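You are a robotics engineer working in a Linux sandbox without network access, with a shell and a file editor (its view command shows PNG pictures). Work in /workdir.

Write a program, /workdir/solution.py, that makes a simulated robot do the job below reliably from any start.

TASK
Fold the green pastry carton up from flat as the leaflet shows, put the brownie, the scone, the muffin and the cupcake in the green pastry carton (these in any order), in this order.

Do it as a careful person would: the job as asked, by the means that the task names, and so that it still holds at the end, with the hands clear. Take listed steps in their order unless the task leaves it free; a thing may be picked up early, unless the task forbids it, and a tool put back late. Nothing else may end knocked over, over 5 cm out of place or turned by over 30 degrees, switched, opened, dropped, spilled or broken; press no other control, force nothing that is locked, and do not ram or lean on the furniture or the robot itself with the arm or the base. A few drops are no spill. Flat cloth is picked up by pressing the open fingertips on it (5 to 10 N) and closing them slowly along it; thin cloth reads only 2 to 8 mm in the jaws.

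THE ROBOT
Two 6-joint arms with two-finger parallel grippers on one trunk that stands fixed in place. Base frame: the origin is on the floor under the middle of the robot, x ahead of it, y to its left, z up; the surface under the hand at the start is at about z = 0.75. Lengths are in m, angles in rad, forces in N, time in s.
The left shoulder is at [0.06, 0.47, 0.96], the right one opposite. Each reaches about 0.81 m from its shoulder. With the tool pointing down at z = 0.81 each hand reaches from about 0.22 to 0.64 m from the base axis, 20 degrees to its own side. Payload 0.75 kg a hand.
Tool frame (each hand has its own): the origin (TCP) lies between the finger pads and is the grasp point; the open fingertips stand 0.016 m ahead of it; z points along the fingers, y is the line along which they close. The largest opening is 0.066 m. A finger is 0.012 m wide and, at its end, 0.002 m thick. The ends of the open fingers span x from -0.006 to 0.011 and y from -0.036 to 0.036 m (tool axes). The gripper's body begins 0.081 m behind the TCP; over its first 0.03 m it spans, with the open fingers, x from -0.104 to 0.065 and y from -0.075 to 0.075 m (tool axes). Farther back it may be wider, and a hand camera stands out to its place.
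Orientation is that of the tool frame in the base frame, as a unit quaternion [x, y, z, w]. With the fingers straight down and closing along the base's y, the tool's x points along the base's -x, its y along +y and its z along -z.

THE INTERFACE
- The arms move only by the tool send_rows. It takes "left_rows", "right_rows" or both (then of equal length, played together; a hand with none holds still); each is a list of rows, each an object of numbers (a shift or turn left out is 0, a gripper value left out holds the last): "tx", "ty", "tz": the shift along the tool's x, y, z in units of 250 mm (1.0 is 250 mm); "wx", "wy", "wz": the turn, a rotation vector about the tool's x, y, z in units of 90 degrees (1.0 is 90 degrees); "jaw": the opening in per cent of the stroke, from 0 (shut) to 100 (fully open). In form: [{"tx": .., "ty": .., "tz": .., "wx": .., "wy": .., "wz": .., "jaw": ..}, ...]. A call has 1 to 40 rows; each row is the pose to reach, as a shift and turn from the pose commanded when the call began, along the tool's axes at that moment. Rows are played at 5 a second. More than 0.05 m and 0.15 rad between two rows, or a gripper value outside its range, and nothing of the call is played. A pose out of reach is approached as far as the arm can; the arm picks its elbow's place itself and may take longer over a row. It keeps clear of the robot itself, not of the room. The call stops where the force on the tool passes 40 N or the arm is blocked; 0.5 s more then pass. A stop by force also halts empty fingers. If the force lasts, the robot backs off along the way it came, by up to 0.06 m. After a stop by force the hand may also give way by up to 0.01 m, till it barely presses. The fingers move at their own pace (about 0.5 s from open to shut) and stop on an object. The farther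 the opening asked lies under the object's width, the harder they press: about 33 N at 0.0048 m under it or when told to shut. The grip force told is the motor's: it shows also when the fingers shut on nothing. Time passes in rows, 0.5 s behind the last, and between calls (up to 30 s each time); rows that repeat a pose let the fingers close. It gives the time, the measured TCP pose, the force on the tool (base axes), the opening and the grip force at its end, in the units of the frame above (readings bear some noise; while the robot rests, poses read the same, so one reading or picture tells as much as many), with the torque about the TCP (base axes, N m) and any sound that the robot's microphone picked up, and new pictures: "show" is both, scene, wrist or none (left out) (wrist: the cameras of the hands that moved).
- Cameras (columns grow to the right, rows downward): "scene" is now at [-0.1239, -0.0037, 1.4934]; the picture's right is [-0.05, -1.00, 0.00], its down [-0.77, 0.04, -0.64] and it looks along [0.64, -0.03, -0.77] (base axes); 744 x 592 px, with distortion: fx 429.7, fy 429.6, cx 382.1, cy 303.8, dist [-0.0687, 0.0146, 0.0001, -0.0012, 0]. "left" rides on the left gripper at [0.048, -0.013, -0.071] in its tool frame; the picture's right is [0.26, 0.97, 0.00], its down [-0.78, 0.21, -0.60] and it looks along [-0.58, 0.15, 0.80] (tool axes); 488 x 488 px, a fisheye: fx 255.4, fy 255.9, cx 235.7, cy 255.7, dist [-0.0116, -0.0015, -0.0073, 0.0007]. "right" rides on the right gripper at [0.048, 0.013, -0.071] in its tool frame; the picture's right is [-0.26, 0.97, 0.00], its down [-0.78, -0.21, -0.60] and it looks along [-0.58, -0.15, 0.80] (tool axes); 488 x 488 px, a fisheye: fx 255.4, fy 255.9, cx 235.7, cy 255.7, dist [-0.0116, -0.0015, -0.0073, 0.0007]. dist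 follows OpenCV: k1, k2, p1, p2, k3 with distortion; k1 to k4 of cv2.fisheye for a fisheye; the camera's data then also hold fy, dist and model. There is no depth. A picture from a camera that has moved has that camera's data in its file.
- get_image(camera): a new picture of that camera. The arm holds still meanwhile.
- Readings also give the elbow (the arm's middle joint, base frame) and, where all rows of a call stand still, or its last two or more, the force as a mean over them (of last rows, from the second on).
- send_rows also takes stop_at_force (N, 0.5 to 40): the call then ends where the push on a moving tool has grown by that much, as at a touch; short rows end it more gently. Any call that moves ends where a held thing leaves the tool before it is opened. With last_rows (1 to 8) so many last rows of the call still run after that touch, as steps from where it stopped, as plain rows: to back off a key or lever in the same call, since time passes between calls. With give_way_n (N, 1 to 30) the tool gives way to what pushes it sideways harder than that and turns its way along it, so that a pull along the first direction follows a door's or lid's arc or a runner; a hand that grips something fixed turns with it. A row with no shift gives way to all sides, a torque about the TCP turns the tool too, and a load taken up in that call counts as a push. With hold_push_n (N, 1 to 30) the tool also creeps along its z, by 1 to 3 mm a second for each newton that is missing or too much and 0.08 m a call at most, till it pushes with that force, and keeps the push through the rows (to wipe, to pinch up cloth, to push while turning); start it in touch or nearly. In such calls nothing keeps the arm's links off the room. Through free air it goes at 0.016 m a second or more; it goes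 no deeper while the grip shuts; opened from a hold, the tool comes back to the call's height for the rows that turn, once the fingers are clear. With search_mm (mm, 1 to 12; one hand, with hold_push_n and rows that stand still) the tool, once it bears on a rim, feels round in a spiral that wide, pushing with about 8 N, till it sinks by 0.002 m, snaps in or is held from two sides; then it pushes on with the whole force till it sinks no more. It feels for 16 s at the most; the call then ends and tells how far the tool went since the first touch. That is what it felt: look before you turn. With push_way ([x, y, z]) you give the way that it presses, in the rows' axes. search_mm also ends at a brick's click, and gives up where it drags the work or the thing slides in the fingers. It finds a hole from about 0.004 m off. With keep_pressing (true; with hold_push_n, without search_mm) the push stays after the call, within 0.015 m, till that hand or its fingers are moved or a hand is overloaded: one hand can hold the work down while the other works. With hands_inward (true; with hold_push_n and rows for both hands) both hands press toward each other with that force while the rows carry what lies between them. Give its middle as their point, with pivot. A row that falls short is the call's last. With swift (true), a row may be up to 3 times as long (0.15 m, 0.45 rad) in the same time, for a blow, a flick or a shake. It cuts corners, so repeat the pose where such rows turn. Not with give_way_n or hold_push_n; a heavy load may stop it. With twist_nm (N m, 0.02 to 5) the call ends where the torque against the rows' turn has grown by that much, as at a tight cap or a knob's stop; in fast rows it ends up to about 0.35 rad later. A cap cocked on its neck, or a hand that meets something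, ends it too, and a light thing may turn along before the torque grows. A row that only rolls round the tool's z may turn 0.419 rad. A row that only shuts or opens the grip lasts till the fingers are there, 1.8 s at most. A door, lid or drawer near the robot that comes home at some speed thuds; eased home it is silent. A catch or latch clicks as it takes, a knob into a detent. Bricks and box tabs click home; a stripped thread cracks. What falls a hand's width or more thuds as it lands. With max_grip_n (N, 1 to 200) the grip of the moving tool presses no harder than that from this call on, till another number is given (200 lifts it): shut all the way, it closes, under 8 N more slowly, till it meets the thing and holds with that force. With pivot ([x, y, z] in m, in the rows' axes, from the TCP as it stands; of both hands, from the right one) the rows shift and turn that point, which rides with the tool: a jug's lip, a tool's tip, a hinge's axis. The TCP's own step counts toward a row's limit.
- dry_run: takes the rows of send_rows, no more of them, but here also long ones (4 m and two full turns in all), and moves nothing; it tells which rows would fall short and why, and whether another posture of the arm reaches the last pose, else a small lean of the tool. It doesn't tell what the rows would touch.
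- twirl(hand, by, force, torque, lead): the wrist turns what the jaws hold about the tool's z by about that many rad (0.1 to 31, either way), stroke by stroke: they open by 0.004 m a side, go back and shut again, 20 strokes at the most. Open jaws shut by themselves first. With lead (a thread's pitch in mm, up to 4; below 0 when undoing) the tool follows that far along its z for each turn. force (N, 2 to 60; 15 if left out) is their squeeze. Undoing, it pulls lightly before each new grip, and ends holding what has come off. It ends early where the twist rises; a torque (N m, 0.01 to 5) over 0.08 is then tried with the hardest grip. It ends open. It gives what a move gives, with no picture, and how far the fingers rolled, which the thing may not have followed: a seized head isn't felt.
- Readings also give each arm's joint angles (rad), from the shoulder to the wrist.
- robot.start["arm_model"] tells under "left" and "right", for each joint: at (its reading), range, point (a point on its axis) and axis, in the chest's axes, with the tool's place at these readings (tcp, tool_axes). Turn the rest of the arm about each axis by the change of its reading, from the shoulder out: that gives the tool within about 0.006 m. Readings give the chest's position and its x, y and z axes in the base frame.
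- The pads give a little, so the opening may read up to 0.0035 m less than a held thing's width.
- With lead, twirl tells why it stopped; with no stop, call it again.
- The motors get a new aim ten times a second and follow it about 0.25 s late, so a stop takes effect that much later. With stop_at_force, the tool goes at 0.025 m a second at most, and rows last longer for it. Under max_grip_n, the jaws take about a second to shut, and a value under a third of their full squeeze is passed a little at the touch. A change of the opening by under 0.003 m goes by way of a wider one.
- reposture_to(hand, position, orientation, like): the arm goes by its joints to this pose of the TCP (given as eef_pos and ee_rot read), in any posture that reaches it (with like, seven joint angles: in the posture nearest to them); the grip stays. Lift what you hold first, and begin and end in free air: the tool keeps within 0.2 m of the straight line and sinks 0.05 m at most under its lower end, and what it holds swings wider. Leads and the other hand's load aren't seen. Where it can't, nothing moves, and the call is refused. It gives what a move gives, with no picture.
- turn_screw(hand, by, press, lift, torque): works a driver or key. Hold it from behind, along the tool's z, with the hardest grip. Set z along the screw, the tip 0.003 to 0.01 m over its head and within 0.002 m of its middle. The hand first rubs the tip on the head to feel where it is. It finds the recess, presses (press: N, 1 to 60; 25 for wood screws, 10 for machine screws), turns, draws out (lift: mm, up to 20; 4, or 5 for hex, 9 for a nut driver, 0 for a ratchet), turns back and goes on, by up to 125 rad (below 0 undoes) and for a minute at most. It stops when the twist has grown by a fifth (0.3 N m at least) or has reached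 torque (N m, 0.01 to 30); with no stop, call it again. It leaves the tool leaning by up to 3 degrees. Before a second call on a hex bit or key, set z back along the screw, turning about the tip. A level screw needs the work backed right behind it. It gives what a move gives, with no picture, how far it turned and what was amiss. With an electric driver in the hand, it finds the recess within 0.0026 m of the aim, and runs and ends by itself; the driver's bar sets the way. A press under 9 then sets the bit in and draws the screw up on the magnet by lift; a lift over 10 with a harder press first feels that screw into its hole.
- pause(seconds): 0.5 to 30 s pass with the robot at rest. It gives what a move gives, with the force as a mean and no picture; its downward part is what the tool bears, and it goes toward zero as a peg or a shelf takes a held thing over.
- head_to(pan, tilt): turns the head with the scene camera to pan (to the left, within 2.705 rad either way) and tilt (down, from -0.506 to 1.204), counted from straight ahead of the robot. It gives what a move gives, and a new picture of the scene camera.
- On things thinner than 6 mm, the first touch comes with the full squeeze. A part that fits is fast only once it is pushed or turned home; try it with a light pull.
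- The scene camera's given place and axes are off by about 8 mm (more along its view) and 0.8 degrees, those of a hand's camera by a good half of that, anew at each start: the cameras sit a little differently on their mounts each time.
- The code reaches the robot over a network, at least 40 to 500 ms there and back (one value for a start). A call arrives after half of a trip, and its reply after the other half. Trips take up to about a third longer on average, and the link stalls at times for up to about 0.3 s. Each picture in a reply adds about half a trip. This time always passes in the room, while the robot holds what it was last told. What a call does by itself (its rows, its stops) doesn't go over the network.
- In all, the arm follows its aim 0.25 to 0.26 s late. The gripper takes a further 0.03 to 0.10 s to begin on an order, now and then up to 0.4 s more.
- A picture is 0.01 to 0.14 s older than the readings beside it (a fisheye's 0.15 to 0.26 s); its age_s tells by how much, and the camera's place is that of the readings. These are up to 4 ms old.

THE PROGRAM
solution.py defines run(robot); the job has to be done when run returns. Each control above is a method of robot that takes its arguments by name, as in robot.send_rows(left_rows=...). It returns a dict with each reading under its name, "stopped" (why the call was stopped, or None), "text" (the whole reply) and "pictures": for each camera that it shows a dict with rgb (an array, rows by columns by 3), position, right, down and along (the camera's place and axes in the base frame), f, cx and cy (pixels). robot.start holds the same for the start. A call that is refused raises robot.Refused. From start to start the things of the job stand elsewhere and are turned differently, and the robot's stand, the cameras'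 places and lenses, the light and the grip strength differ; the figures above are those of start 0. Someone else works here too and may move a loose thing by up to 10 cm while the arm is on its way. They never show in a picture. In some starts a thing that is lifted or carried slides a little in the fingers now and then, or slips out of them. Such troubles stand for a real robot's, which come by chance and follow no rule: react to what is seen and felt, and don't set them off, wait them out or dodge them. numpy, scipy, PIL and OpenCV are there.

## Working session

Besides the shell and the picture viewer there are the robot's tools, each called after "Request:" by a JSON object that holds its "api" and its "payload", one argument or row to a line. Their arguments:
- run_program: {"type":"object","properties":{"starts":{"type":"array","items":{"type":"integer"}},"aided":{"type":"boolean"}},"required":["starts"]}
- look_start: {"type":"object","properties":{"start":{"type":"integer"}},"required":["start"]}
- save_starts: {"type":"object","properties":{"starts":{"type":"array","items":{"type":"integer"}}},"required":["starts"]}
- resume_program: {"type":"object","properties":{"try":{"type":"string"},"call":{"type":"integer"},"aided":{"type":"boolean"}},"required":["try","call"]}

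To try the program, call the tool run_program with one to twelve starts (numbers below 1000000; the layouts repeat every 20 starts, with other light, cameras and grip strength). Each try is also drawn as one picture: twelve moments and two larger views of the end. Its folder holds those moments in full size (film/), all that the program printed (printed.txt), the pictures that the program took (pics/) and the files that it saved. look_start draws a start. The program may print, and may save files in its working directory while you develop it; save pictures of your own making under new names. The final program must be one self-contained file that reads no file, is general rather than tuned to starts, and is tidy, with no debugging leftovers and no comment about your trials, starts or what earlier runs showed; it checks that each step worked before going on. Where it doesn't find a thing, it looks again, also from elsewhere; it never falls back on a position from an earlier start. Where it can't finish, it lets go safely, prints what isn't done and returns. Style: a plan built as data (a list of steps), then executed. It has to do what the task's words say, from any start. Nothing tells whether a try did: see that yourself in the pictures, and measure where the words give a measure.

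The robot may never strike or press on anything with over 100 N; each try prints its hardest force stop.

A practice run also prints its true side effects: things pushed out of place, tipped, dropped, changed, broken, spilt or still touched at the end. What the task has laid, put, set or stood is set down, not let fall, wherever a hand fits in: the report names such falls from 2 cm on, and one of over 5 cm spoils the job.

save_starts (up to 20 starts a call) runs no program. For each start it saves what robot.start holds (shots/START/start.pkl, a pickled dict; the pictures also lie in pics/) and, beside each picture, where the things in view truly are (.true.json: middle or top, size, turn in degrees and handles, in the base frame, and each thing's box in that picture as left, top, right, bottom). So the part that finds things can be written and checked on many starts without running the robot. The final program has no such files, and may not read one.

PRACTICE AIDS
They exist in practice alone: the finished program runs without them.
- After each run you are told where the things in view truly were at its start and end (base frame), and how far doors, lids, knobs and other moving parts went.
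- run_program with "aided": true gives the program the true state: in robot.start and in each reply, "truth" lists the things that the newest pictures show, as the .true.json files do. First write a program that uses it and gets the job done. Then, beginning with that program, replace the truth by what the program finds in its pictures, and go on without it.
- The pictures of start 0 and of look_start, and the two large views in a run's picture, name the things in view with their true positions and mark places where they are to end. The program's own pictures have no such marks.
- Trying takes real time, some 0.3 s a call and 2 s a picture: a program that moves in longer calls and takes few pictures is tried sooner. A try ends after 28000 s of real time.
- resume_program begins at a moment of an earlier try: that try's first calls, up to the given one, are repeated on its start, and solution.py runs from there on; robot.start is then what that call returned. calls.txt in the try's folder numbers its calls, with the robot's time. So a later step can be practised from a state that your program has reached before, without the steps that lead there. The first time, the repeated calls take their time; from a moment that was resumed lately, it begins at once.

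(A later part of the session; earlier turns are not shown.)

```bash
cd /workdir; cat src/a_core.py src/b_arm.py src/c_carton.py
```

```text
"""Folds the flat pastry carton and packs the four pastries into it.

Lengths are in mm and angles in degrees, except for joint angles (rad).
"""
import itertools
import math
import re
from collections import namedtuple
from dataclasses import dataclass, replace

import cv2
import numpy as np
from scipy.optimize import least_squares
from scipy.spatial.transform import Rotation

# ---------------------------------------------------------------- geometry

DEG = math.pi / 180
TABLE = 750.0
EX, EY, UP = np.eye(3)
DOWN = np.diag([-1.0, 1.0, -1.0])


def sin(angle):
    return math.sin(angle * DEG)


def cos(angle):
    return math.cos(angle * DEG)


def atan2(y, x):
    return math.atan2(y, x) / DEG


def vec(*values):
    return np.array(values, float)


def heading(angle):
    return vec(cos(angle), sin(angle), 0)


def wrap(angle, period=360):
    return (angle + period / 2) % period - period / 2


def spin(vector):
    """Rotation matrix of a rotation vector (rad)."""
    return cv2.Rodrigues(np.asarray(vector, float))[0]


def spin_of(matrix):
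    return Rotation.from_matrix(matrix).as_rotvec()


def turn(axis, angle):
    return spin(np.asarray(axis, float) * (angle * DEG))


class Frame:
    """A frame that lies on the table: x, y and its turn about the vertical."""

    def __init__(self, x=0.0, y=0.0, yaw=0.0):
        self.x, self.y, self.yaw = float(x), float(y), float(yaw)
        self.origin = vec(x, y, TABLE)
        self.axes = turn(UP, yaw)

    def to_base(self, points):
        return np.asarray(points, float) @ self.axes.T + self.origin

    def from_base(self, points):
        return (np.asarray(points, float) - self.origin) @ self.axes

    def moved(self, u=0.0, v=0.0, yaw=0.0):
        return Frame(*self.to_base(vec(u, v, 0))[:2], self.yaw + yaw)


BASE = Frame()


class View:
    """A picture with its lens and the place of its camera."""

    def __init__(self, picture, place=None, axes=None):
        self.picture = picture
        self.rgb = picture["rgb"]
        self.fisheye = picture["model"] == "fisheye"
        self.focus = vec(picture["f"], picture["fy"])
        self.middle = vec(picture["cx"], picture["cy"])
        self.dist = np.asarray(picture["dist"], float)
        self.place = np.asarray(picture["position"], float) * 1000 if place is None else place
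        if axes is None:
            told = np.array([picture[name] for name in ("right", "down", "along")], float).T
            axes = Rotation.from_matrix(told).as_matrix()
        self.axes = axes

    def shifted(self, change):
        """The same picture, its camera moved (mm) and turned (rad) by six numbers."""
        return View(self.picture, self.place + change[:3], spin(change[3:]) @ self.axes)

    def project(self, points):
        x, y, z = np.moveaxis((np.asarray(points, float) - self.place) @ self.axes, -1, 0)
        k = self.dist
        if self.fisheye:
            radius = np.hypot(x, y) + 1e-9
            angle = np.arctan2(radius, z)
            s = np.minimum(angle * angle, 2.0)
            scale = angle * (1 + s * (k[0] + s * (k[1] + s * (k[2] + s * k[3])))) / radius
            x, y = x * scale, y * scale
        else:
            z = np.maximum(z, 1.0)
            a, b = x / z, y / z
            s = a * a + b * b
            scale = 1 + s * (k[0] + s * (k[1] + s * k[4]))
            x = a * scale + 2 * k[2] * a * b + k[3] * (s + 2 * a * a)
            y = b * scale + 2 * k[3] * a * b + k[2] * (s + 2 * b * b)
        return np.stack([x, y], -1) * self.focus + self.middle

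    def shows(self, pixels, border=4):
        height, width = self.rgb.shape[:2]
        inside = ((pixels >= border) & (pixels < vec(width, height) - 1 - border)).all(-1)
        if self.fisheye:
            inside &= np.linalg.norm(pixels - self.middle, axis=-1) < 1.06 * self.focus[0]
        return inside


def sample(image, pixels):
    """Values of an image at an array of pixel positions."""
    flat = np.asarray(pixels, np.float32).reshape(-1, 2)
    padded = np.zeros((len(flat) // 1024 + 1, 1024, 2), np.float32)
    padded.reshape(-1, 2)[:len(flat)] = flat
    values = cv2.remap(image, padded, None, cv2.INTER_LINEAR, borderMode=cv2.BORDER_REPLICATE)
    return values.reshape((-1,) + image.shape[2:])[:len(flat)].reshape(pixels.shape[:-1] + image.shape[2:])


# -------------------------------------------------------------- kinematics

SIDE = {"left": 1, "right": -1}
UPPER_ARM, KINK, FOREARM, HAND = math.hypot(60, 300), math.atan2(60, 300), 300.0, 200.0
FLANGE_TO_TOOL = turn(EY, -90) @ DOWN
TIP = vec(3, 0, 16)
STROKE = 66.0


def shoulder(side):
    return vec(60, 470 * SIDE[side], 960)


def chain(side, q):
    """TCP, tool axes, and a point on each joint's axis with its direction."""
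    a = spin(UP * q[0])
    b = a @ spin(EY * q[1])
    c = b @ spin(EY * (q[2] - math.pi / 2))
    d = c @ spin(EX * q[3])
    e = d @ spin(EY * q[4])
    f = e @ spin(EX * q[5])
    root = shoulder(side)
    elbow = root + b @ vec(60, 0, 300)
    wrist = elbow + c[:, 0] * FOREARM
    return (wrist + f[:, 0] * HAND, f @ FLANGE_TO_TOOL, np.array([root, root, elbow, wrist, wrist, wrist]),
            np.array([UP, a[:, 1], a[:, 1], c[:, 0], d[:, 1], e[:, 0]]))


def solve(side, tcp, axes):
    """Joint angles for a pose of the TCP, or None where the arm cannot take it."""
    w = tcp - HAND * axes[:, 2] - shoulder(side)
    span = np.linalg.norm(w)
    if not 100 < span < UPPER_ARM + FOREARM - 1:
        return None
    q1 = math.atan2(w[1], w[0])
    q2 = (math.atan2(math.hypot(w[0], w[1]), w[2]) - KINK
          - math.acos((UPPER_ARM ** 2 + span ** 2 - FOREARM ** 2) / (2 * UPPER_ARM * span)))
    q3 = math.pi + KINK - math.acos((UPPER_ARM ** 2 + FOREARM ** 2 - span ** 2) / (2 * UPPER_ARM * FOREARM))
    m = (spin(UP * q1) @ spin(EY * (q2 + q3 - math.pi / 2))).T @ axes @ FLANGE_TO_TOOL.T
    q = vec(q1, q2, q3, math.atan2(m[1, 0], -m[2, 0]), math.acos(np.clip(m[0, 0], -1, 1)), math.atan2(m[0, 1], m[0, 2]))
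    return q if q[1] < 1.2 and q[2] > 0.3 and 0.15 < q[4] < 2.18 and max(abs(q[3]), abs(q[5])) < 3.03 else None


def stand_off(axes):
    """How far ahead of the robot's middle low fingertips must stay, for the hand to clear the robot's stand."""
    return np.interp(abs(axes[0, 1]), (0, 0.7), (230, 246)) + 120 * max(0, axes[0, 2]) + 80 * np.clip(axes[0, 0], 0, 0.4)


def between(start, end, step, step_turn):
    """Evenly spaced poses from just after start up to end."""
    swing = spin_of(start[1].T @ end[1])
    count = max(1, math.ceil(max(np.linalg.norm(end[0] - start[0]) / step, np.linalg.norm(swing) / step_turn)))
    return [(start[0] + (end[0] - start[0]) * k, start[1] @ spin(swing * k)) for k in np.arange(1, count + 1) / count]


# --------------------------------------------------------------------- arm

Way = namedtuple("Way", "place axes gap push at", defaults=(None, 0.0, None))
Way.__doc__ = "Point midway between the fingertips, tool axes, opening, and a downward push (N) at a point."


class Halt(Exception):
    """A move ended early or could not be made."""


class Arm:
    """Moves the true fingertips, allowing for joint offsets, joint friction and joint softness."""

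    SLACK = vec(5.5, 9.5, 7.5, 2.5, 2.0, 4.0) * 1e-3
    STIFFNESS = vec(55, 240, 227, 10.4, 40, 11) * 1e3

    def __init__(self, robot, side):
        self.robot, self.side, self.reply = robot, side, robot.start
        self.offsets, self.mount, self.tip = np.zeros(6), np.zeros(6), TIP.copy()
        self.bias, self.drift = np.zeros(6), np.zeros(6)
        self.shift = np.zeros(3)  # from where a thing is taken to be to where this arm finds it
        self.heard, self.holding, self.calibrated = "", False, False
        self.resume()

    def resume(self):
        """Goes on from where the arm stands, as the robot does after a stop."""
        self.aim, self.jaw = self.joints, None
        self.command = (np.asarray(self.reply[self.side + "_eef_pos"], float) * 1000,
                        Rotation.from_quat(self.reply[self.side + "_ee_rot"]).as_matrix())
        self.drift = np.zeros(6)

    @property
    def joints(self):
        q, mirror = self.reply[self.side + "_joint angles"], -SIDE[self.side]
        return vec(mirror * q[0], q[1], q[3], mirror * q[4], q[5], mirror * q[6])

    @property
    def width(self):
        return self.reply[self.side + "_width"] * 1000

    @property
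    def squeeze(self):
        return self.reply[self.side + "_gripper_force"]

    @property
    def force(self):
        return np.asarray(self.reply[self.side + "_contact_force"], float)

    def pose(self, frame, joints=None):
        """Fingertips and tool axes in a frame, as read or at the given joint readings."""
        tcp, axes = chain(self.side, (self.joints if joints is None else joints) + self.offsets)[:2]
        return frame.from_base(tcp + axes @ self.tip - self.shift), frame.axes.T @ axes

    def lower_finger(self, frame):
        """The lower of the two fingertips, and the direction from it to the other."""
        place, axes = self.pose(frame)
        across = axes[:, 1] * (1 if axes[2, 1] >= 0 else -1)
        return place - across * self.width / 2, across

    def touches(self, frame, height):
        """Corrects the fingers' length, now that the lower one is known to stand at a height."""
        error = self.lower_finger(frame)[0][2] - height
        if abs(error) < 6:
            self.tip[2] = np.clip(self.tip[2] + 0.7 * error, TIP[2] - 6, TIP[2] + 6)

    def goal(self, frame):
        return self.pose(frame, self.aim)

    def joints_for(self, frame, way):
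        axes = frame.axes @ way.axes
        q = solve(self.side, frame.to_base(way.place) + self.shift - axes @ self.tip, axes)
        return None if q is None else q - self.offsets

    def leeway(self, frame, way):
        """By how much a low way is within reach, also from above, and clear of the robot's stand."""
        q = self.joints_for(frame, way)
        if q is None or abs(q[5]) > 2.85:
            return -math.inf
        tcp, axes, points, _ = chain(self.side, q)
        span = max(np.linalg.norm(points[-1] + UP * rise - points[0]) for rise in (0, 60))
        return min(602 - span, (q[4] / DEG - 13) * 3, (tcp + axes @ TIP)[0] - stand_off(axes))

    def view(self, picture, joints, offsets=None, mount=None):
        """A picture of the hand's camera, placed by the calibrated arm."""
        offsets = self.offsets if offsets is None else offsets
        mount = self.mount if mount is None else mount
        told = View(picture)
        read_tcp, read_axes = chain(self.side, joints)[:2]
        tcp, axes = chain(self.side, joints + offsets)[:2]
        seat = read_axes.T @ (told.place - read_tcp) + mount[:3]
        return View(picture, tcp + axes @ seat - self.shift, axes @ spin(mount[3:]) @ read_axes.T @ told.axes)

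    def _commands(self, frame, ways):
        """The poses to command so that the arm goes through the ways and presses as they ask."""
        aim, drift, commands = self.aim, self.drift, []
        for way in ways:
            q = self.joints_for(frame, way)
            if q is None:
                raise Halt("out of reach")
            drift, aim = np.clip(drift + (q - aim) / 0.002, -1, 1), q
            share = 1 - 0.55 * min(1, abs(way.push) / 12)
            q = q - self.bias + drift * self.SLACK * vec(1, share, share, 1, 1, 1)
            if way.push:
                points, axes = chain(self.side, aim + self.offsets)[2:]
                at = frame.to_base(way.place if way.at is None else way.at)
                q = q - way.push * np.cross(axes, at - points)[:, 2] / self.STIFFNESS
            commands.append(chain(self.side, q)[:2])
        return commands, aim, drift

    def _row(self, pose, gap):
        place, axes = self.command
        values = [*axes.T @ (pose[0] - place) / 250, *spin_of(axes.T @ pose[1]) / (math.pi / 2)]
        row = dict(zip(("tx", "ty", "tz", "wx", "wy", "wz"), map(float, values)))
        if gap is not None:
            jaw = float(np.clip(gap / STROKE * 100, 0, 100))
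            jaw = 0.0 if jaw < 4.9 else jaw
            if self.jaw is None or abs(jaw - self.jaw) >= 4.9:
                self.jaw = jaw
            row["jaw"] = self.jaw
        return row

    def follow(self, frame, ways, grip=None, show=None, swift=False, **options):
        """Plays the ways, one row each. Raises Halt where the robot stops."""
        commands, aim, drift = self._commands(frame, ways)
        scale = 3 if swift else 1
        steps, last = [], self.command
        for index, (pose, way) in enumerate(zip(commands, ways)):
            steps += [(part, way.gap, index) for part in between(last, pose, 46 * scale, 0.14 * scale)]
            last = pose
        if grip is not None:
            options["max_grip_n"] = grip
        if swift:
            options["swift"] = True
        for first in range(0, len(steps), 40):
            part = steps[first:first + 40]
            if show and first + 40 >= len(steps):
                options["show"] = show
            options[self.side + "_rows"] = [self._row(pose, gap) for pose, gap, _ in part]
            try:
                self.reply = self.robot.send_rows(**options)
            except self.robot.Refused as refusal:
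                raise Halt(str(refusal))
            text = self.reply["text"]
            self.heard += " ".join(re.findall(r"heard: (.*)", text)) + " "
            stop = self.reply["stopped"] or "".join(re.findall(r"out of reach.*", text))
            if stop:
                self.resume()
                row = re.search(r"row (\d+)", stop)
                done = part[min(int(row.group(1)), len(part)) - 1][2] if row else 0
                if "left the tool" in stop and not self.holding and all(way.push < 5 for way in ways):
                    return self.follow(frame, ways[done:], grip, show, swift)
                raise Halt(stop)
            self.command = part[-1][0]
        self.aim, self.drift = aim, drift

    def move(self, frame, place, axes=None, gap=None, step=35, hold=0, learn=True, **options):
        """Goes in a straight line, and learns how far off the joints come to rest."""
        start = self.goal(frame)
        poses = between(start, (np.asarray(place, float), start[1] if axes is None else axes), step, 0.13)
        self.follow(frame, [Way(*pose, gap) for pose in poses + poses[-1:] * hold], **options)
        if learn:
            self.learn()

    def hurry(self, frame, way, hold=0, **options):
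        """Goes through free air, swiftly if the hand is empty, by way of the wrist's own range of turn."""
        start, end = self.aim, self.joints_for(frame, way)
        if end is None:
            raise Halt("out of reach")
        first = self.goal(frame)[0]
        length = max(np.linalg.norm(way.place - first) / 70, np.abs(end - start).max() / 0.36)
        count = 2 + math.ceil(length * (3.5 if self.holding else 1))
        ways = []
        for k in np.sin(np.arange(1, count + 1) / count * math.pi / 2):
            curved = Way(*self.pose(frame, start + (end - start) * k), way.gap)
            straight = curved._replace(place=first + (way.place - first) * k)
            ways.append(curved if self.joints_for(frame, straight) is None else straight)
        self.follow(frame, ways + ways[-1:] * hold, swift=not self.holding, **options)
        self.learn()

    def learn(self):
        self.bias = self.bias + 0.6 * (self.joints - self.aim)

    def reposture(self, frame, way):
        """Goes by the joints, which also makes the commanded pose known exactly."""
        q = self.joints_for(frame, way)
        if q is None:
            raise Halt("out of reach")
        tcp, axes = chain(self.side, q)[:2]
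        mirror = -SIDE[self.side]
        like = [mirror * q[0], q[1], 0.0, q[2], mirror * q[3], q[4], mirror * q[5]]
        try:
            self.reply = self.robot.reposture_to(
                hand=self.side, position=list(map(float, tcp / 1000)), like=list(map(float, like)),
                orientation=list(map(float, Rotation.from_matrix(axes).as_quat())))
        except self.robot.Refused as refusal:
            raise Halt(str(refusal))
        self.resume()
        if self.reply["stopped"]:
            raise Halt(self.reply["stopped"])
        self.aim, self.command, self.bias = q, (tcp, axes), np.zeros(6)


# ------------------------------------------------------------ carton model
# Carton frame: u toward the back wall, v toward the left end, z up from the table.

CARD = 1.5
WALL_HINGE, EAR_HINGE, OUTER_HINGE = 61.0, 98.5, 100.8
WALL, OUTER, TOP, INNER = 42.2, 42.2, 4.6, 40.7
BACK, FRONT, LEFT, RIGHT = 1, -1, 1, -1

# A panel's outline runs counter-clockwise, as (along its hinge, away from it).
# Each side of it is a fold, a plain edge, or a cut edge that shows the card's tan flutes.
Panel = namedtuple("Panel", "parent origin along out outline sides")


def trapezium(root, tip, length):
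    return [(-root, 0), (root, 0), (tip, length), (-tip, length)]


def carton_panels():
    panels = {}
    for su in (BACK, FRONT):
        panels["wall", su] = Panel(None, vec(su * WALL_HINGE, 0, CARD / 2), -su * EY, su * EX,
                                   trapezium(EAR_HINGE, EAR_HINGE, WALL - 0.5), "ffcf")
        for sv in (LEFT, RIGHT):
            way = -su * sv
            outline = [(-way * h, s) for h, s in ((2.2, 0), (41, 0), (38, 33.5), (24.5, 57.2), (6.8, 57.2), (1.8, 53))]
            panels["ear", su, sv] = Panel(
                ("wall", su), vec(way * EAR_HINGE, 0, 0), -way * EY, way * EX,
                outline if way < 0 else [outline[1], outline[0]] + outline[:1:-1], "fccccc")
    for sv in (LEFT, RIGHT):
        panels["outer", sv] = Panel(None, vec(0, sv * OUTER_HINGE, CARD / 2), sv * EX, sv * EY,
                                    trapezium(61.7, 61.7, OUTER), "fpfp")
        panels["top", sv] = Panel(("outer", sv), vec(0, OUTER, 0), EX, EY, trapezium(59, 59, TOP), "fpfp")
        panels["inner", sv] = Panel(("top", sv), vec(0, TOP, 0), EX, EY, trapezium(59, 56, INNER), "fpcp")
    return panels


PANELS = carton_panels()
HINGE = {name: index for index, name in enumerate(PANELS)}
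FINISHED = vec(*[89 if name[0] == "wall" else 90 for name in PANELS])
SLOTS = [[(su * a, sv * b) for a, b in ((19.5, 94.1), (19.5, 98.2), (45.2, 98.2), (45.2, 94.1))][::su * sv]
         for su in (1, -1) for sv in (1, -1)]


def panel_poses(angles):
    """Origin and axes (along, out, inner side) of each panel, for an array of sets of hinge angles."""
    angles = np.atleast_2d(angles) * DEG
    poses = {None: (np.zeros((len(angles), 3)), np.broadcast_to(np.eye(3), (len(angles), 3, 3)))}
    for (name, panel), angle in zip(PANELS.items(), angles.T):
        origin, axes = poses[panel.parent]
        c, s = np.cos(angle)[:, None], np.sin(angle)[:, None]
        own = np.stack([panel.along + 0 * c, c * panel.out + s * UP, c * UP - s * panel.out], -1)
        poses[name] = origin + axes @ panel.origin, axes @ own
    return poses



def panel_corners(angles):
    """The corners of all panels at one set of hinge angles."""
    poses = panel_poses(angles)
    return np.concatenate([poses[name][0] + np.array(panel.outline) @ poses[name][1][0, :, :2].T
                           for name, panel in PANELS.items()])
```

```bash
cd /workdir; cat src/f_strokes.py
```

```text
# ---------------------------------------------------------- folding strokes
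# One finger (A) stands on the card and holds it down while the other (B) moves the flap.

FULL_GRIP, SAFE = 200, 88


def tool_yaw(azimuth):
    """Turn of the tool, out of the two that close along an azimuth, that suits the left wrist."""
    return wrap(azimuth - 90 + 50, 180) - 50


def straddle(anchor, azimuth, yaw, width, roll, gap=None, push=0.0, share=0.0, pitch=0.0):
    """Finger A at the anchor, B a width away along the azimuth and raised by the roll.

    The push bears on A, or by share on a point toward B. The pitch leans the hand about the line between them."""
    tilt = turn(np.cross(heading(azimuth), UP), roll) @ turn(heading(azimuth), pitch)
    span = tilt @ heading(azimuth) * width
    return Way(anchor + span / 2, tilt @ turn(UP, yaw) @ DOWN, width if gap is None else gap, push,
               anchor + span * share)


def small_steps(keys, sizes):
    """Rows along a polyline of keys, none longer than the given sizes in the first columns."""
    keys = np.array(keys, float)
    lengths = (np.abs(np.diff(keys[:, :len(sizes)], axis=0)) / sizes).max(1)
    along = np.concatenate([[0], np.cumsum(np.maximum(lengths, 1e-3))])
    stops = np.linspace(0, along[-1], max(1, int(along[-1])) + 1)[1:]
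    return np.stack([np.interp(stops, along, column) for column in keys.T], 1)


def jaws_later(ways):
    """The jaws are quicker than the arm, so they are told each opening one row later."""
    return [way._replace(gap=before.gap) for way, before in zip(ways[1:] + ways[-1:], ways)]


def touch_width(gap, length, angle, roll):
    """Opening at which B touches a flap that stands at an angle, with A a gap behind its hinge."""
    x, z = gap + length * cos(angle), length * sin(angle)
    width = x * cos(roll) + z * sin(roll) - 0.105 * max(z * cos(roll) - x * sin(roll), 0)
    if angle > 84 + roll:
        width = max(width, (gap * sin(angle) + CARD / 2) / sin(angle - roll))
    return width


class Stroke:
    """A run of moves of one hand in the carton's frame. Its envelope is the ways that need the most room."""

    def perform(self, arm, carton):
        """Returns why the stroke ended early, or None."""
        self.arm, self.carton = arm, carton
        try:
            self.run()
        except Halt as halt:
            self.let_go()
            return str(halt)
        return None

    def play(self, ways, **options):
        self.arm.follow(self.carton, ways, **options)

    def approach(self, way):
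        """Comes down to a way from above."""
        high = way.place + UP * max(8, SAFE - way.place[2])
        self.arm.hurry(self.carton, way._replace(place=high), grip=FULL_GRIP)
        self.arm.move(self.carton, way.place, step=15, hold=1)

    def leave(self, ways):
        """Plays the last ways and then rises straight up."""
        last = ways[-1]
        heights = np.linspace(last.place[2], SAFE, 2 + int(max(0, SAFE - last.place[2]) / 18))[1:]
        rise = [Way(vec(*last.place[:2], z), last.axes, last.gap) for z in heights if z > last.place[2]]
        self.play(ways + rise, grip=FULL_GRIP)

    def let_go(self):
        """After a stop: opens away from the lower finger, then rises."""
        (finger, across), width = self.arm.lower_finger(self.carton), self.arm.width
        axes = self.arm.pose(self.carton)[1]
        for steps in (((1, 5), (2, 12), (3, 20), (5, 28)), ((10, 28), (22, 28)), ((45, 28), (68, 28), (SAFE, 28))):
            gaps = [(lift, min(STROKE, width + wider)) for lift, wider in steps]
            try:
                self.play([Way(finger + across * gap / 2 + UP * lift, axes, gap) for lift, gap in gaps], grip=FULL_GRIP)
            except Halt:
                continue


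@dataclass
class Lever(Stroke):
    """Raises a flap: pinches its edge against the anchor, rolls the hand, then closes to overfold it.

    With shut_to, the light pinch itself closes that far as soon as the edge slides along B."""

    hinge: tuple
    azimuth: float
    gap: float
    length: float
    angle: float
    roll_to: float
    fold_to: float = None
    end_roll: float = None
    push: float = 16
    grip: float = 6
    spare: float = 4
    hover: float = 48
    chunk: float = 14
    pitch: float = 0
    shut_to: float = None

    def way(self, roll, width, gap=None, push=0.0, share=0.0, lift=0.0):
        pitch = self.pitch * max(roll, 0) / self.roll_to
        anchor = vec(*self.hinge, 0.5 + 2 * sin(max(roll, 0)) + 4 * sin(abs(pitch)) + lift)
        anchor -= heading(self.azimuth) * self.gap
        return straddle(anchor, self.azimuth, tool_yaw(self.azimuth), width, roll, gap, push, share, pitch)

    def width_at(self, angle, roll):
        return touch_width(self.gap, self.length, angle, roll)

    def opening(self):
        return min(STROKE - 0.5, self.gap + max(0, self.length * cos(self.angle)) + self.spare + 5 * (self.angle > 80))

    def envelope(self):
        width = 35 if self.fold_to else self.width_at(self.roll_to + 8, self.roll_to)
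        last = min(width, self.width_at(self.fold_to or 0, self.roll_to))
        return [self.way(0, self.opening()), self.way(0, self.opening(), lift=SAFE), self.way(0.75 * self.roll_to, width + 8),
                self.way(self.roll_to, width), self.way(self.roll_to, last)]

    def ease(self):
        self.push = max(11, self.push - 0.7 * max(0, np.linalg.norm(self.arm.force) - 26))

    def landing(self, roll, share=0.0):
        """Hovers over the anchor, and returns the ways down and into the push."""
        width = self.opening()
        self.approach(self.way(roll, width, lift=self.hover))
        return ([self.way(roll, width, lift=z) for z in np.linspace(self.hover, 0.5, 2 + int(self.hover / 9))[1:]]
                + [self.way(roll, width, None, self.push * k, share) for k in (0.3, 0.7, 1, 1)])

    def run(self):
        roll, angle, jaw, slides = np.interp(self.angle, (9, 18), (-0.3, 2)), self.angle, self.opening(), True
        if angle < 4.5:
            roll, angle, jaw, slides = self.ratchet(7, 1, self.catch_edge())
        elif angle < 40:
            width = self.width_at(angle, roll)
            jaw = self.shut_to or width - 7
            self.play(self.landing(roll) + [self.way(roll, width + 0.5, jaw, self.push)] * 4, grip=self.grip)
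            self.arm.touches(self.carton, 1.3)
            depth = self.length * sin(angle - roll) - self.gap * sin(roll)
            roll, angle, jaw, slides = self.ratchet(roll, depth, jaw)
        else:
            self.play(self.landing(roll))
            self.arm.touches(self.carton, 1.3)
        keys = [(roll, self.arm.width, 0.7 * self.push)]
        if self.fold_to and slides:
            keys, angle = self.overfold(roll, self.arm.width, jaw, angle), self.fold_to
        self.release(keys, angle)

    def catch_edge(self):
        """Pinches the edge of a flap that lies flat and lifts it a little, till it holds. Returns the opening asked."""
        width, wide = self.width_at(0, 0) - 1.5, self.opening()
        jaw, ways = width - 5.5, self.landing(-1.5, 0.5)
        for roll, grip in ((-1.5, 0), (-0.8, 2), (-2.2, 0), (-1.2, 3)):
            ways = ways or ([self.way(r, wide, None, 9) for r in (5, 3, 1)]
                            + [self.way(roll, wide, None, self.push * k, 0.5) for k in (0.8, 1)])
            ways += [self.way(roll, width + 2, jaw, self.push, 0.5)] * 4
            ways += [self.way(roll, width + 1, jaw, self.push, share) for share in (0.33, 0.17)]
            ways += [self.way(roll + (7 - roll) * (k / 3) ** 1.5, width, jaw, self.push) for k in range(4)]
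            self.play(ways, grip=self.grip + grip)
            self.arm.touches(self.carton, 1.3)
            if self.arm.width > jaw + 1.2 and self.arm.squeeze > 1.5:
                return jaw
            ways = []
        raise Halt("the edge slips from the finger")

    def ratchet(self, roll, depth, jaw):
        """Rolls the hand with the flap's edge pinched at a depth on B.

        Returns roll, flap angle, opening asked, and whether the edge now slides along B."""
        def angle_at(r):
            return r + math.asin(np.clip((depth + self.gap * sin(r)) / self.length, -1, 1)) / DEG

        slides = False
        while roll < self.roll_to and not slides:
            self.ease()
            rolls = np.linspace(roll, min(self.roll_to, roll + self.chunk), 4)
            widths = np.array([self.width_at(angle_at(r), r) for r in rolls])
            widths += self.arm.width - widths[0]
            if widths[-1] - 5 < jaw and not self.shut_to:
                jaw = min(jaw - 3.5, widths[-1] - 6)
            self.play([self.way(r, w, jaw, self.push + r / 10) for r, w in zip(rolls[1:], widths[1:])], grip=self.grip)
            roll, ahead = rolls[-1], widths[-1] - self.arm.width
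            slides = bool(self.fold_to) and angle_at(roll) - roll > (26 if ahead > 3 else 42)
            if (depth < 6 or self.shut_to) and self.arm.width < jaw + 1:
                break
        angle = angle_at(roll)
        if slides:
            angle = max(angle, min(a for a in range(20, 120) if self.width_at(a, roll) < self.arm.width or a == 119))
        return roll, angle, jaw, slides

    def overfold(self, roll, width, jaw, angle):
        """Closes B onto the flap's back. Returns the keys of the way back."""
        keys, first_roll = [(roll, width, 0, 0)], roll
        long_arm = self.gap > self.length
        for a in np.linspace(angle, self.fold_to, 25)[1:]:
            roll = min(first_roll + (a - angle) * 0.9, self.roll_to, max(first_roll, a - 42))
            if self.end_roll:
                roll = min(roll, np.interp(a, (90, 130), (self.roll_to, self.end_roll)))
            if long_arm:
                roll = min(roll, atan2(30 * sin(a) + CARD, self.gap + 30 * cos(a)))
            width = min(width, self.width_at(a, roll))
            keys.append((roll, width, np.interp(a, (145, 160), (0, 5)) * long_arm, 0.6 * max(0, -cos(a))))
        rows = small_steps(keys, (5, 3.4))
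        before = self.way(*keys[0][:2], jaw)
        for part in np.array_split(rows, max(1 + (len(rows) > 2), len(rows) // 4)):
            self.ease()
            ways = [self.way(r, w, min(jaw, w - 1), self.push - less, share) for r, w, less, share in part]
            self.play(jaws_later([before] + ways), grip=FULL_GRIP)
            before = ways[-1]
        width = self.arm.width
        return [(roll, width, 7)] + [
            (r, w, 6) for r, w, _, _ in keys[::-1] if w > width + 2 and r >= min(roll, 20)]

    def release(self, keys, angle):
        need = self.gap + self.length * max(0, cos(0.48 * (angle - 12))) + 5
        roll = max(4, min(keys[-1][0], 15, math.acos(min(1, need / STROKE)) / DEG))
        width = min(STROKE, max(need / cos(roll), keys[-1][1] + 4))
        middle = [key for key in keys[1:] if key[1] < width - 8] or [(keys[0][0], min(width, keys[0][1] + 10), 8)]
        rows = [keys[0], *small_steps(keys[:1] + middle + [(roll, width, 7)], (6, 4.5))]
        ways = jaws_later([self.way(r, w, None, push) for r, w, push in rows])
        self.leave(ways + [self.way(roll, width, None, 3), self.way(roll, width, lift=3)])


def with_leans(strokes):
    """The strokes, and those that roll far also with the hand leaning to either side."""
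    return strokes + [replace(stroke, pitch=pitch) for stroke in strokes for pitch in (14, -14)
                      if isinstance(stroke, Lever) and stroke.roll_to > 25]


@dataclass
class Knuckle(Lever):
    """Stands the inner wall up, then pinches its root and lifts it, so that the narrow top is creased too."""

    # B's rise and its way inward
    PATH = ((0.8, 0.7), (1.6, 1), (2.4, 1.5), (3.2, 2.2), (4, 3.2), (4.6, 4.5), (5, 6))

    def envelope(self):
        return [self.way(0, self.opening()), self.way(0, self.opening(), lift=SAFE), self.way(18, 36)]

    def reach(self):
        """How far out B stands."""
        place, axes = self.arm.pose(self.carton)
        return place @ heading(self.azimuth) + abs(axes[:, 1] @ heading(self.azimuth)) * self.arm.width / 2

    def run(self):
        self.play(self.landing(2))
        self.arm.touches(self.carton, 1.3)
        wide, near = self.opening(), self.gap + 3.5
        ways = [self.way(np.interp(width, (near, wide - 8), (0, 2)), width, None, self.push)
                for width in np.linspace(wide, near, int((wide - near) / 3.4) + 1)]
        self.play(jaws_later(ways) + ways[-1:])
        for jaw in self.gap - vec(3, 7, 11):
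            self.play([self.way(0, jaw + 2, jaw, self.push)] * 4, grip=5)
            if self.arm.width > jaw + 0.8:
                break
        root, start = self.arm.width, self.reach()
        keys = [(atan2(up, root - inward), math.hypot(up, root - inward)) for up, inward in self.PATH]
        roll, jaw = keys[-1][0], root - 9
        self.play([self.way(r, width - 2, jaw, self.push + 3) for r, width in keys], grip=12)
        for _ in range(2):
            if start - self.reach() < 5.5:
                roll, jaw = roll + 2, jaw - 3.4
                self.play([self.way(roll, self.arm.width - 4, jaw, self.push + 3)] * 2, grip=13)
        self.release([(roll, self.arm.width, 7)], 150)


class EarSweep(Stroke):
    """Swings B round the anchor, from outside an ear to well past its folded place."""

    # (inward from the long wall, outward from the ear's hinge)
    ANCHOR = (12, -37)
    PATH = ((-37, 3), (-24, 14), (-11, 21), (2, 22), (14, 18), (22, 8), (25, -4), (22, -14), (18, -20), (15, -23))
    ROLL, PUSH = 10, 16

    def __init__(self, su, sv):
        self.anchor, *path = [vec(su * (WALL_HINGE - n), sv * (EAR_HINGE + out), 0.5)
                              for n, out in (self.ANCHOR, *self.PATH)]
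        spans = np.array(path) - self.anchor
        azimuths = np.unwrap(np.arctan2(spans[:, 1], spans[:, 0])) / DEG
        self.keys = list(zip(azimuths, np.linalg.norm(spans, axis=1) / cos(self.ROLL)))
        middle = (azimuths[0] + azimuths[-1]) / 2
        self.twist = tool_yaw(middle) - middle

    def way(self, azimuth, width, push=0.0, lift=0.0):
        return straddle(self.anchor + UP * lift, azimuth, azimuth + self.twist, width, self.ROLL, None, push)

    def envelope(self):
        return [self.way(*key) for key in self.keys] + [self.way(*self.keys[0], lift=SAFE)]

    def run(self):
        first = self.keys[0]
        self.approach(self.way(*first, lift=50))
        sweep = [self.way(*key, self.PUSH) for key in small_steps(self.keys, (6, 3.4))]
        self.play([self.way(*first, lift=z) for z in (39, 27, 15, 5, 0.5)]
                  + [self.way(*first, self.PUSH * k) for k in (0.5, 1, 1)] + sweep[:len(sweep) // 2])
        self.play(sweep[len(sweep) // 2:] + sweep[-1:], grip=8)
        back = [self.way(*key, 9) for key in small_steps(self.keys[:3:-1], (8, 5))]
        self.leave(back + [self.way(*self.keys[4], 3), self.way(*self.keys[4], lift=2.5)])


@dataclass
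class Drag(Stroke):
    """Slides the flat blank with both fingertips pressed on its floor. It cannot be turned that way."""

    target: Frame

    GIVE = 10  # of the arm, before the card moves

    def way(self, place, push=0.0):
        return straddle(place - 30 * EY, 90, 0, 60, 0, None, push, 0.5)

    def envelope(self):
        return [self.way(UP)]

    def run(self):
        shift = self.carton.from_base(self.target.origin)
        length = min(80, np.linalg.norm(shift) + self.GIVE)
        shift *= length / (np.linalg.norm(shift) + 0.1)
        start = vec(np.clip(275 - self.carton.x, -shift[0] / 8, 38), 0, 1)
        end = start + shift
        self.approach(self.way(start + 8 * UP))
        slide = [self.way(start + shift * k, 12) for k in np.linspace(0, 1, 2 + int(length / 7))]
        self.leave([self.way(start + 3 * UP), self.way(start, 6)] + slide
                   + [slide[-1], self.way(end, 6), self.way(end + 3 * UP)])


@dataclass
class Carry(Stroke):
    """Clamps a long wall, which also stands it upright, and slides the carton to a target frame."""

    target: Frame
    su: int
    angle: float

    def envelope(self):
        lean = max(0, WALL * cos(self.angle))
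        return [Way(vec(self.su * (WALL_HINGE + lean / 2), 0, z), turn(UP, -90) @ DOWN, 24 + lean) for z in (24, SAFE)]

    def run(self):
        aside, axes, wide = self.envelope()[0][:3]
        clamp = vec(self.su * WALL_HINGE, 0, 24)
        self.approach(Way(aside + 28 * UP, axes, wide))
        closing = [Way(aside + (clamp - aside) * k, axes, wide * (1 - k)) for k in (0, 0.3, 0.6, 1, 1, 1)]
        ways = [Way(aside + UP * z, axes, wide) for z in (18, 8)] + closing
        shift, yaw = self.carton.from_base(self.target.origin), wrap(self.target.yaw - self.carton.yaw)
        for k in np.linspace(0, 1, 2 + int(max(np.linalg.norm(shift) / 12, abs(yaw) / 4))):
            ways.append(Way(turn(UP, yaw * k) @ clamp + shift * k + 0.5 * UP, turn(UP, yaw * k) @ axes, 0))
        self.play(ways + ways[-1:], grip=FULL_GRIP)
        self.carton = self.target
        self.leave(jaws_later(closing[3::-1]) + closing[:1])


@dataclass
class RollOver(Stroke):
    """Rolls a creased end wall over the ears and pushes its tabs home.

    Points are (outward from the wall's hinge, up). The slope is the inner wall's, downward from the level."""

    sv: int
    outer: float = 90
    crease: float = 180

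    RADIUS, SPAN = 26, 58

    def way(self, a, b_out, push=0.0, spare=0.0, roll=0.0):
        width = b_out - a[0]
        return straddle(vec(0, self.sv * (OUTER_HINGE + a[0]), a[1]), 90 * self.sv, tool_yaw(90 * self.sv),
                        width, roll, max(0, width + spare), push, 0.3)

    def on_inner_wall(self, outer, slope, radius):
        top = outer + (180 + slope - outer) * 0.53
        out = OUTER * cos(outer) + TOP * cos(top) - radius * cos(slope) - CARD / 2 * sin(slope)
        up = OUTER * sin(outer) + TOP * sin(top) - radius * sin(slope) + CARD / 2 * (1 + cos(slope))
        return vec(out, up)

    def envelope(self):
        first, low = self.on_inner_wall(self.outer, self.outer + self.crease - 180, self.RADIUS), vec(-36, 10)
        return [self.way(first, first[0] + self.SPAN), self.way(low, low[0] + self.SPAN)]

    def play_parts(self, ways, **options):
        """Plays the ways in short calls, so that the soft arm keeps up with the jaws."""
        for first in range(0, len(ways), 4):
            self.play(ways[first:first + 4], **options)

    def height(self):
        return self.arm.pose(self.carton)[0][2]

    def run(self):
        self.hook()
        self.clamp_home()

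    def hook(self):
        """A bears on the inner wall and draws the outer wall upright by it, before it comes down on the ears.
        Then B closes in behind the outer wall."""
        first = min(0, self.outer + self.crease - 180)
        radius, push = np.interp(first, (-40, -15), (27, 22)), np.interp(first, (-40, -15), (1, 4))
        a = self.on_inner_wall(self.outer, first, radius)
        self.approach(self.way(a + (0, 9), a[0] + self.SPAN))
        ways = [self.way(a + (0, 4), a[0] + self.SPAN)]
        keys = [(self.outer, first, radius), (self.outer + 2, first + 12, radius), (74, max(-6, first + 16), 32),
                (77, max(4, first + 19), 31), (81, 20, 29), (84, 30, 27)]
        for key in small_steps(keys, (2.2, 5)):
            a = self.on_inner_wall(*key)
            ways.append(self.way(a, a[0] + self.SPAN, push))
        for slope, b_out in ((37, 24), (44, 17), (50, 11), (56, 6), (62, 3), (67, 1.5), (72, 0.75), (72, 0.75)):
            ways.append(self.way(self.on_inner_wall(min(89, 80 + slope / 7.5), slope, self.RADIUS), b_out, 2))
        self.play_parts(jaws_later(ways))

    def clamp_home(self):
        """Squeezes both walls together, strokes the inner one down and lets go."""
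        shut, outside = -TOP - CARD / 2, CARD / 2
        self.play_parts([self.way(self.on_inner_wall(90, slope, self.RADIUS), outside, 2, -12)
                         for slope in (78, 84, 90, 90, 90, 90)], grip=7)
        if self.height() > 28:
            raise Halt("the inner wall rests on the ears")
        if self.arm.width > 8:
            self.play([self.way((shut, 17), outside, 0, -6)] * 4, grip=FULL_GRIP)
        for keys in (((16, 4), (16, 8), (16, 8), (15, 12)), ((15, 12), (14, 15)), ((13, 15),) * 2, ((11, 17),) * 2):
            if "click" not in self.arm.heard and self.height() > 9:
                self.play([self.way((shut, up), outside, push, -6) for up, push in keys], grip=9)
        for up, push, roll, rows in ((11, 12, 0, 4), (9, 15, 3, 2), (9, 15, 6, 2), (9, 15, 9, 2)):
            if "click" not in self.arm.heard:
                self.play([self.way((shut, up), outside, push, -9, roll)] * rows, grip=FULL_GRIP)
        self.leave([self.way((shut, 11), outside, 0, -6)]
                   + [self.way((shut - 0.7 * k, 11 + 0.3 * k), outside + 0.3 * k) for k in (4, 12, 24, 36, 50, 50)])


class Squeeze(RollOver):
    """Clamps an end that is already rolled over, to bring its tabs over their slots."""

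    def envelope(self):
        return [self.way((-26, up), 14) for up in (18, SAFE)]

    def hook(self):
        self.approach(self.way((-26, 52), 14))
        self.play([self.way((-26, up), 14) for up in (42, 32, 23, 18)] + [self.way((-18, 18), 5)])


@dataclass
class Press(Stroke):
    """Presses on the top of a rolled end, whose tabs already stand in their slots, till they click."""

    sv: int

    def way(self, up, push=0.0):
        return straddle(vec(-25, self.sv * (OUTER_HINGE - TOP), up), 0, tool_yaw(0), 50, 0, None, push, 0.5)

    def envelope(self):
        return [self.way(up) for up in (42, SAFE)]

    def run(self):
        self.approach(self.way(52))
        self.play([self.way(48), self.way(45, 3), self.way(44, 8), self.way(43.5, 13), self.way(43.5, 13)])
        for push in (18, 23):
            if "click" not in self.arm.heard:
                self.play([self.way(43.5, push)] * 3)
        self.leave([self.way(44, 4), self.way(48)])
```

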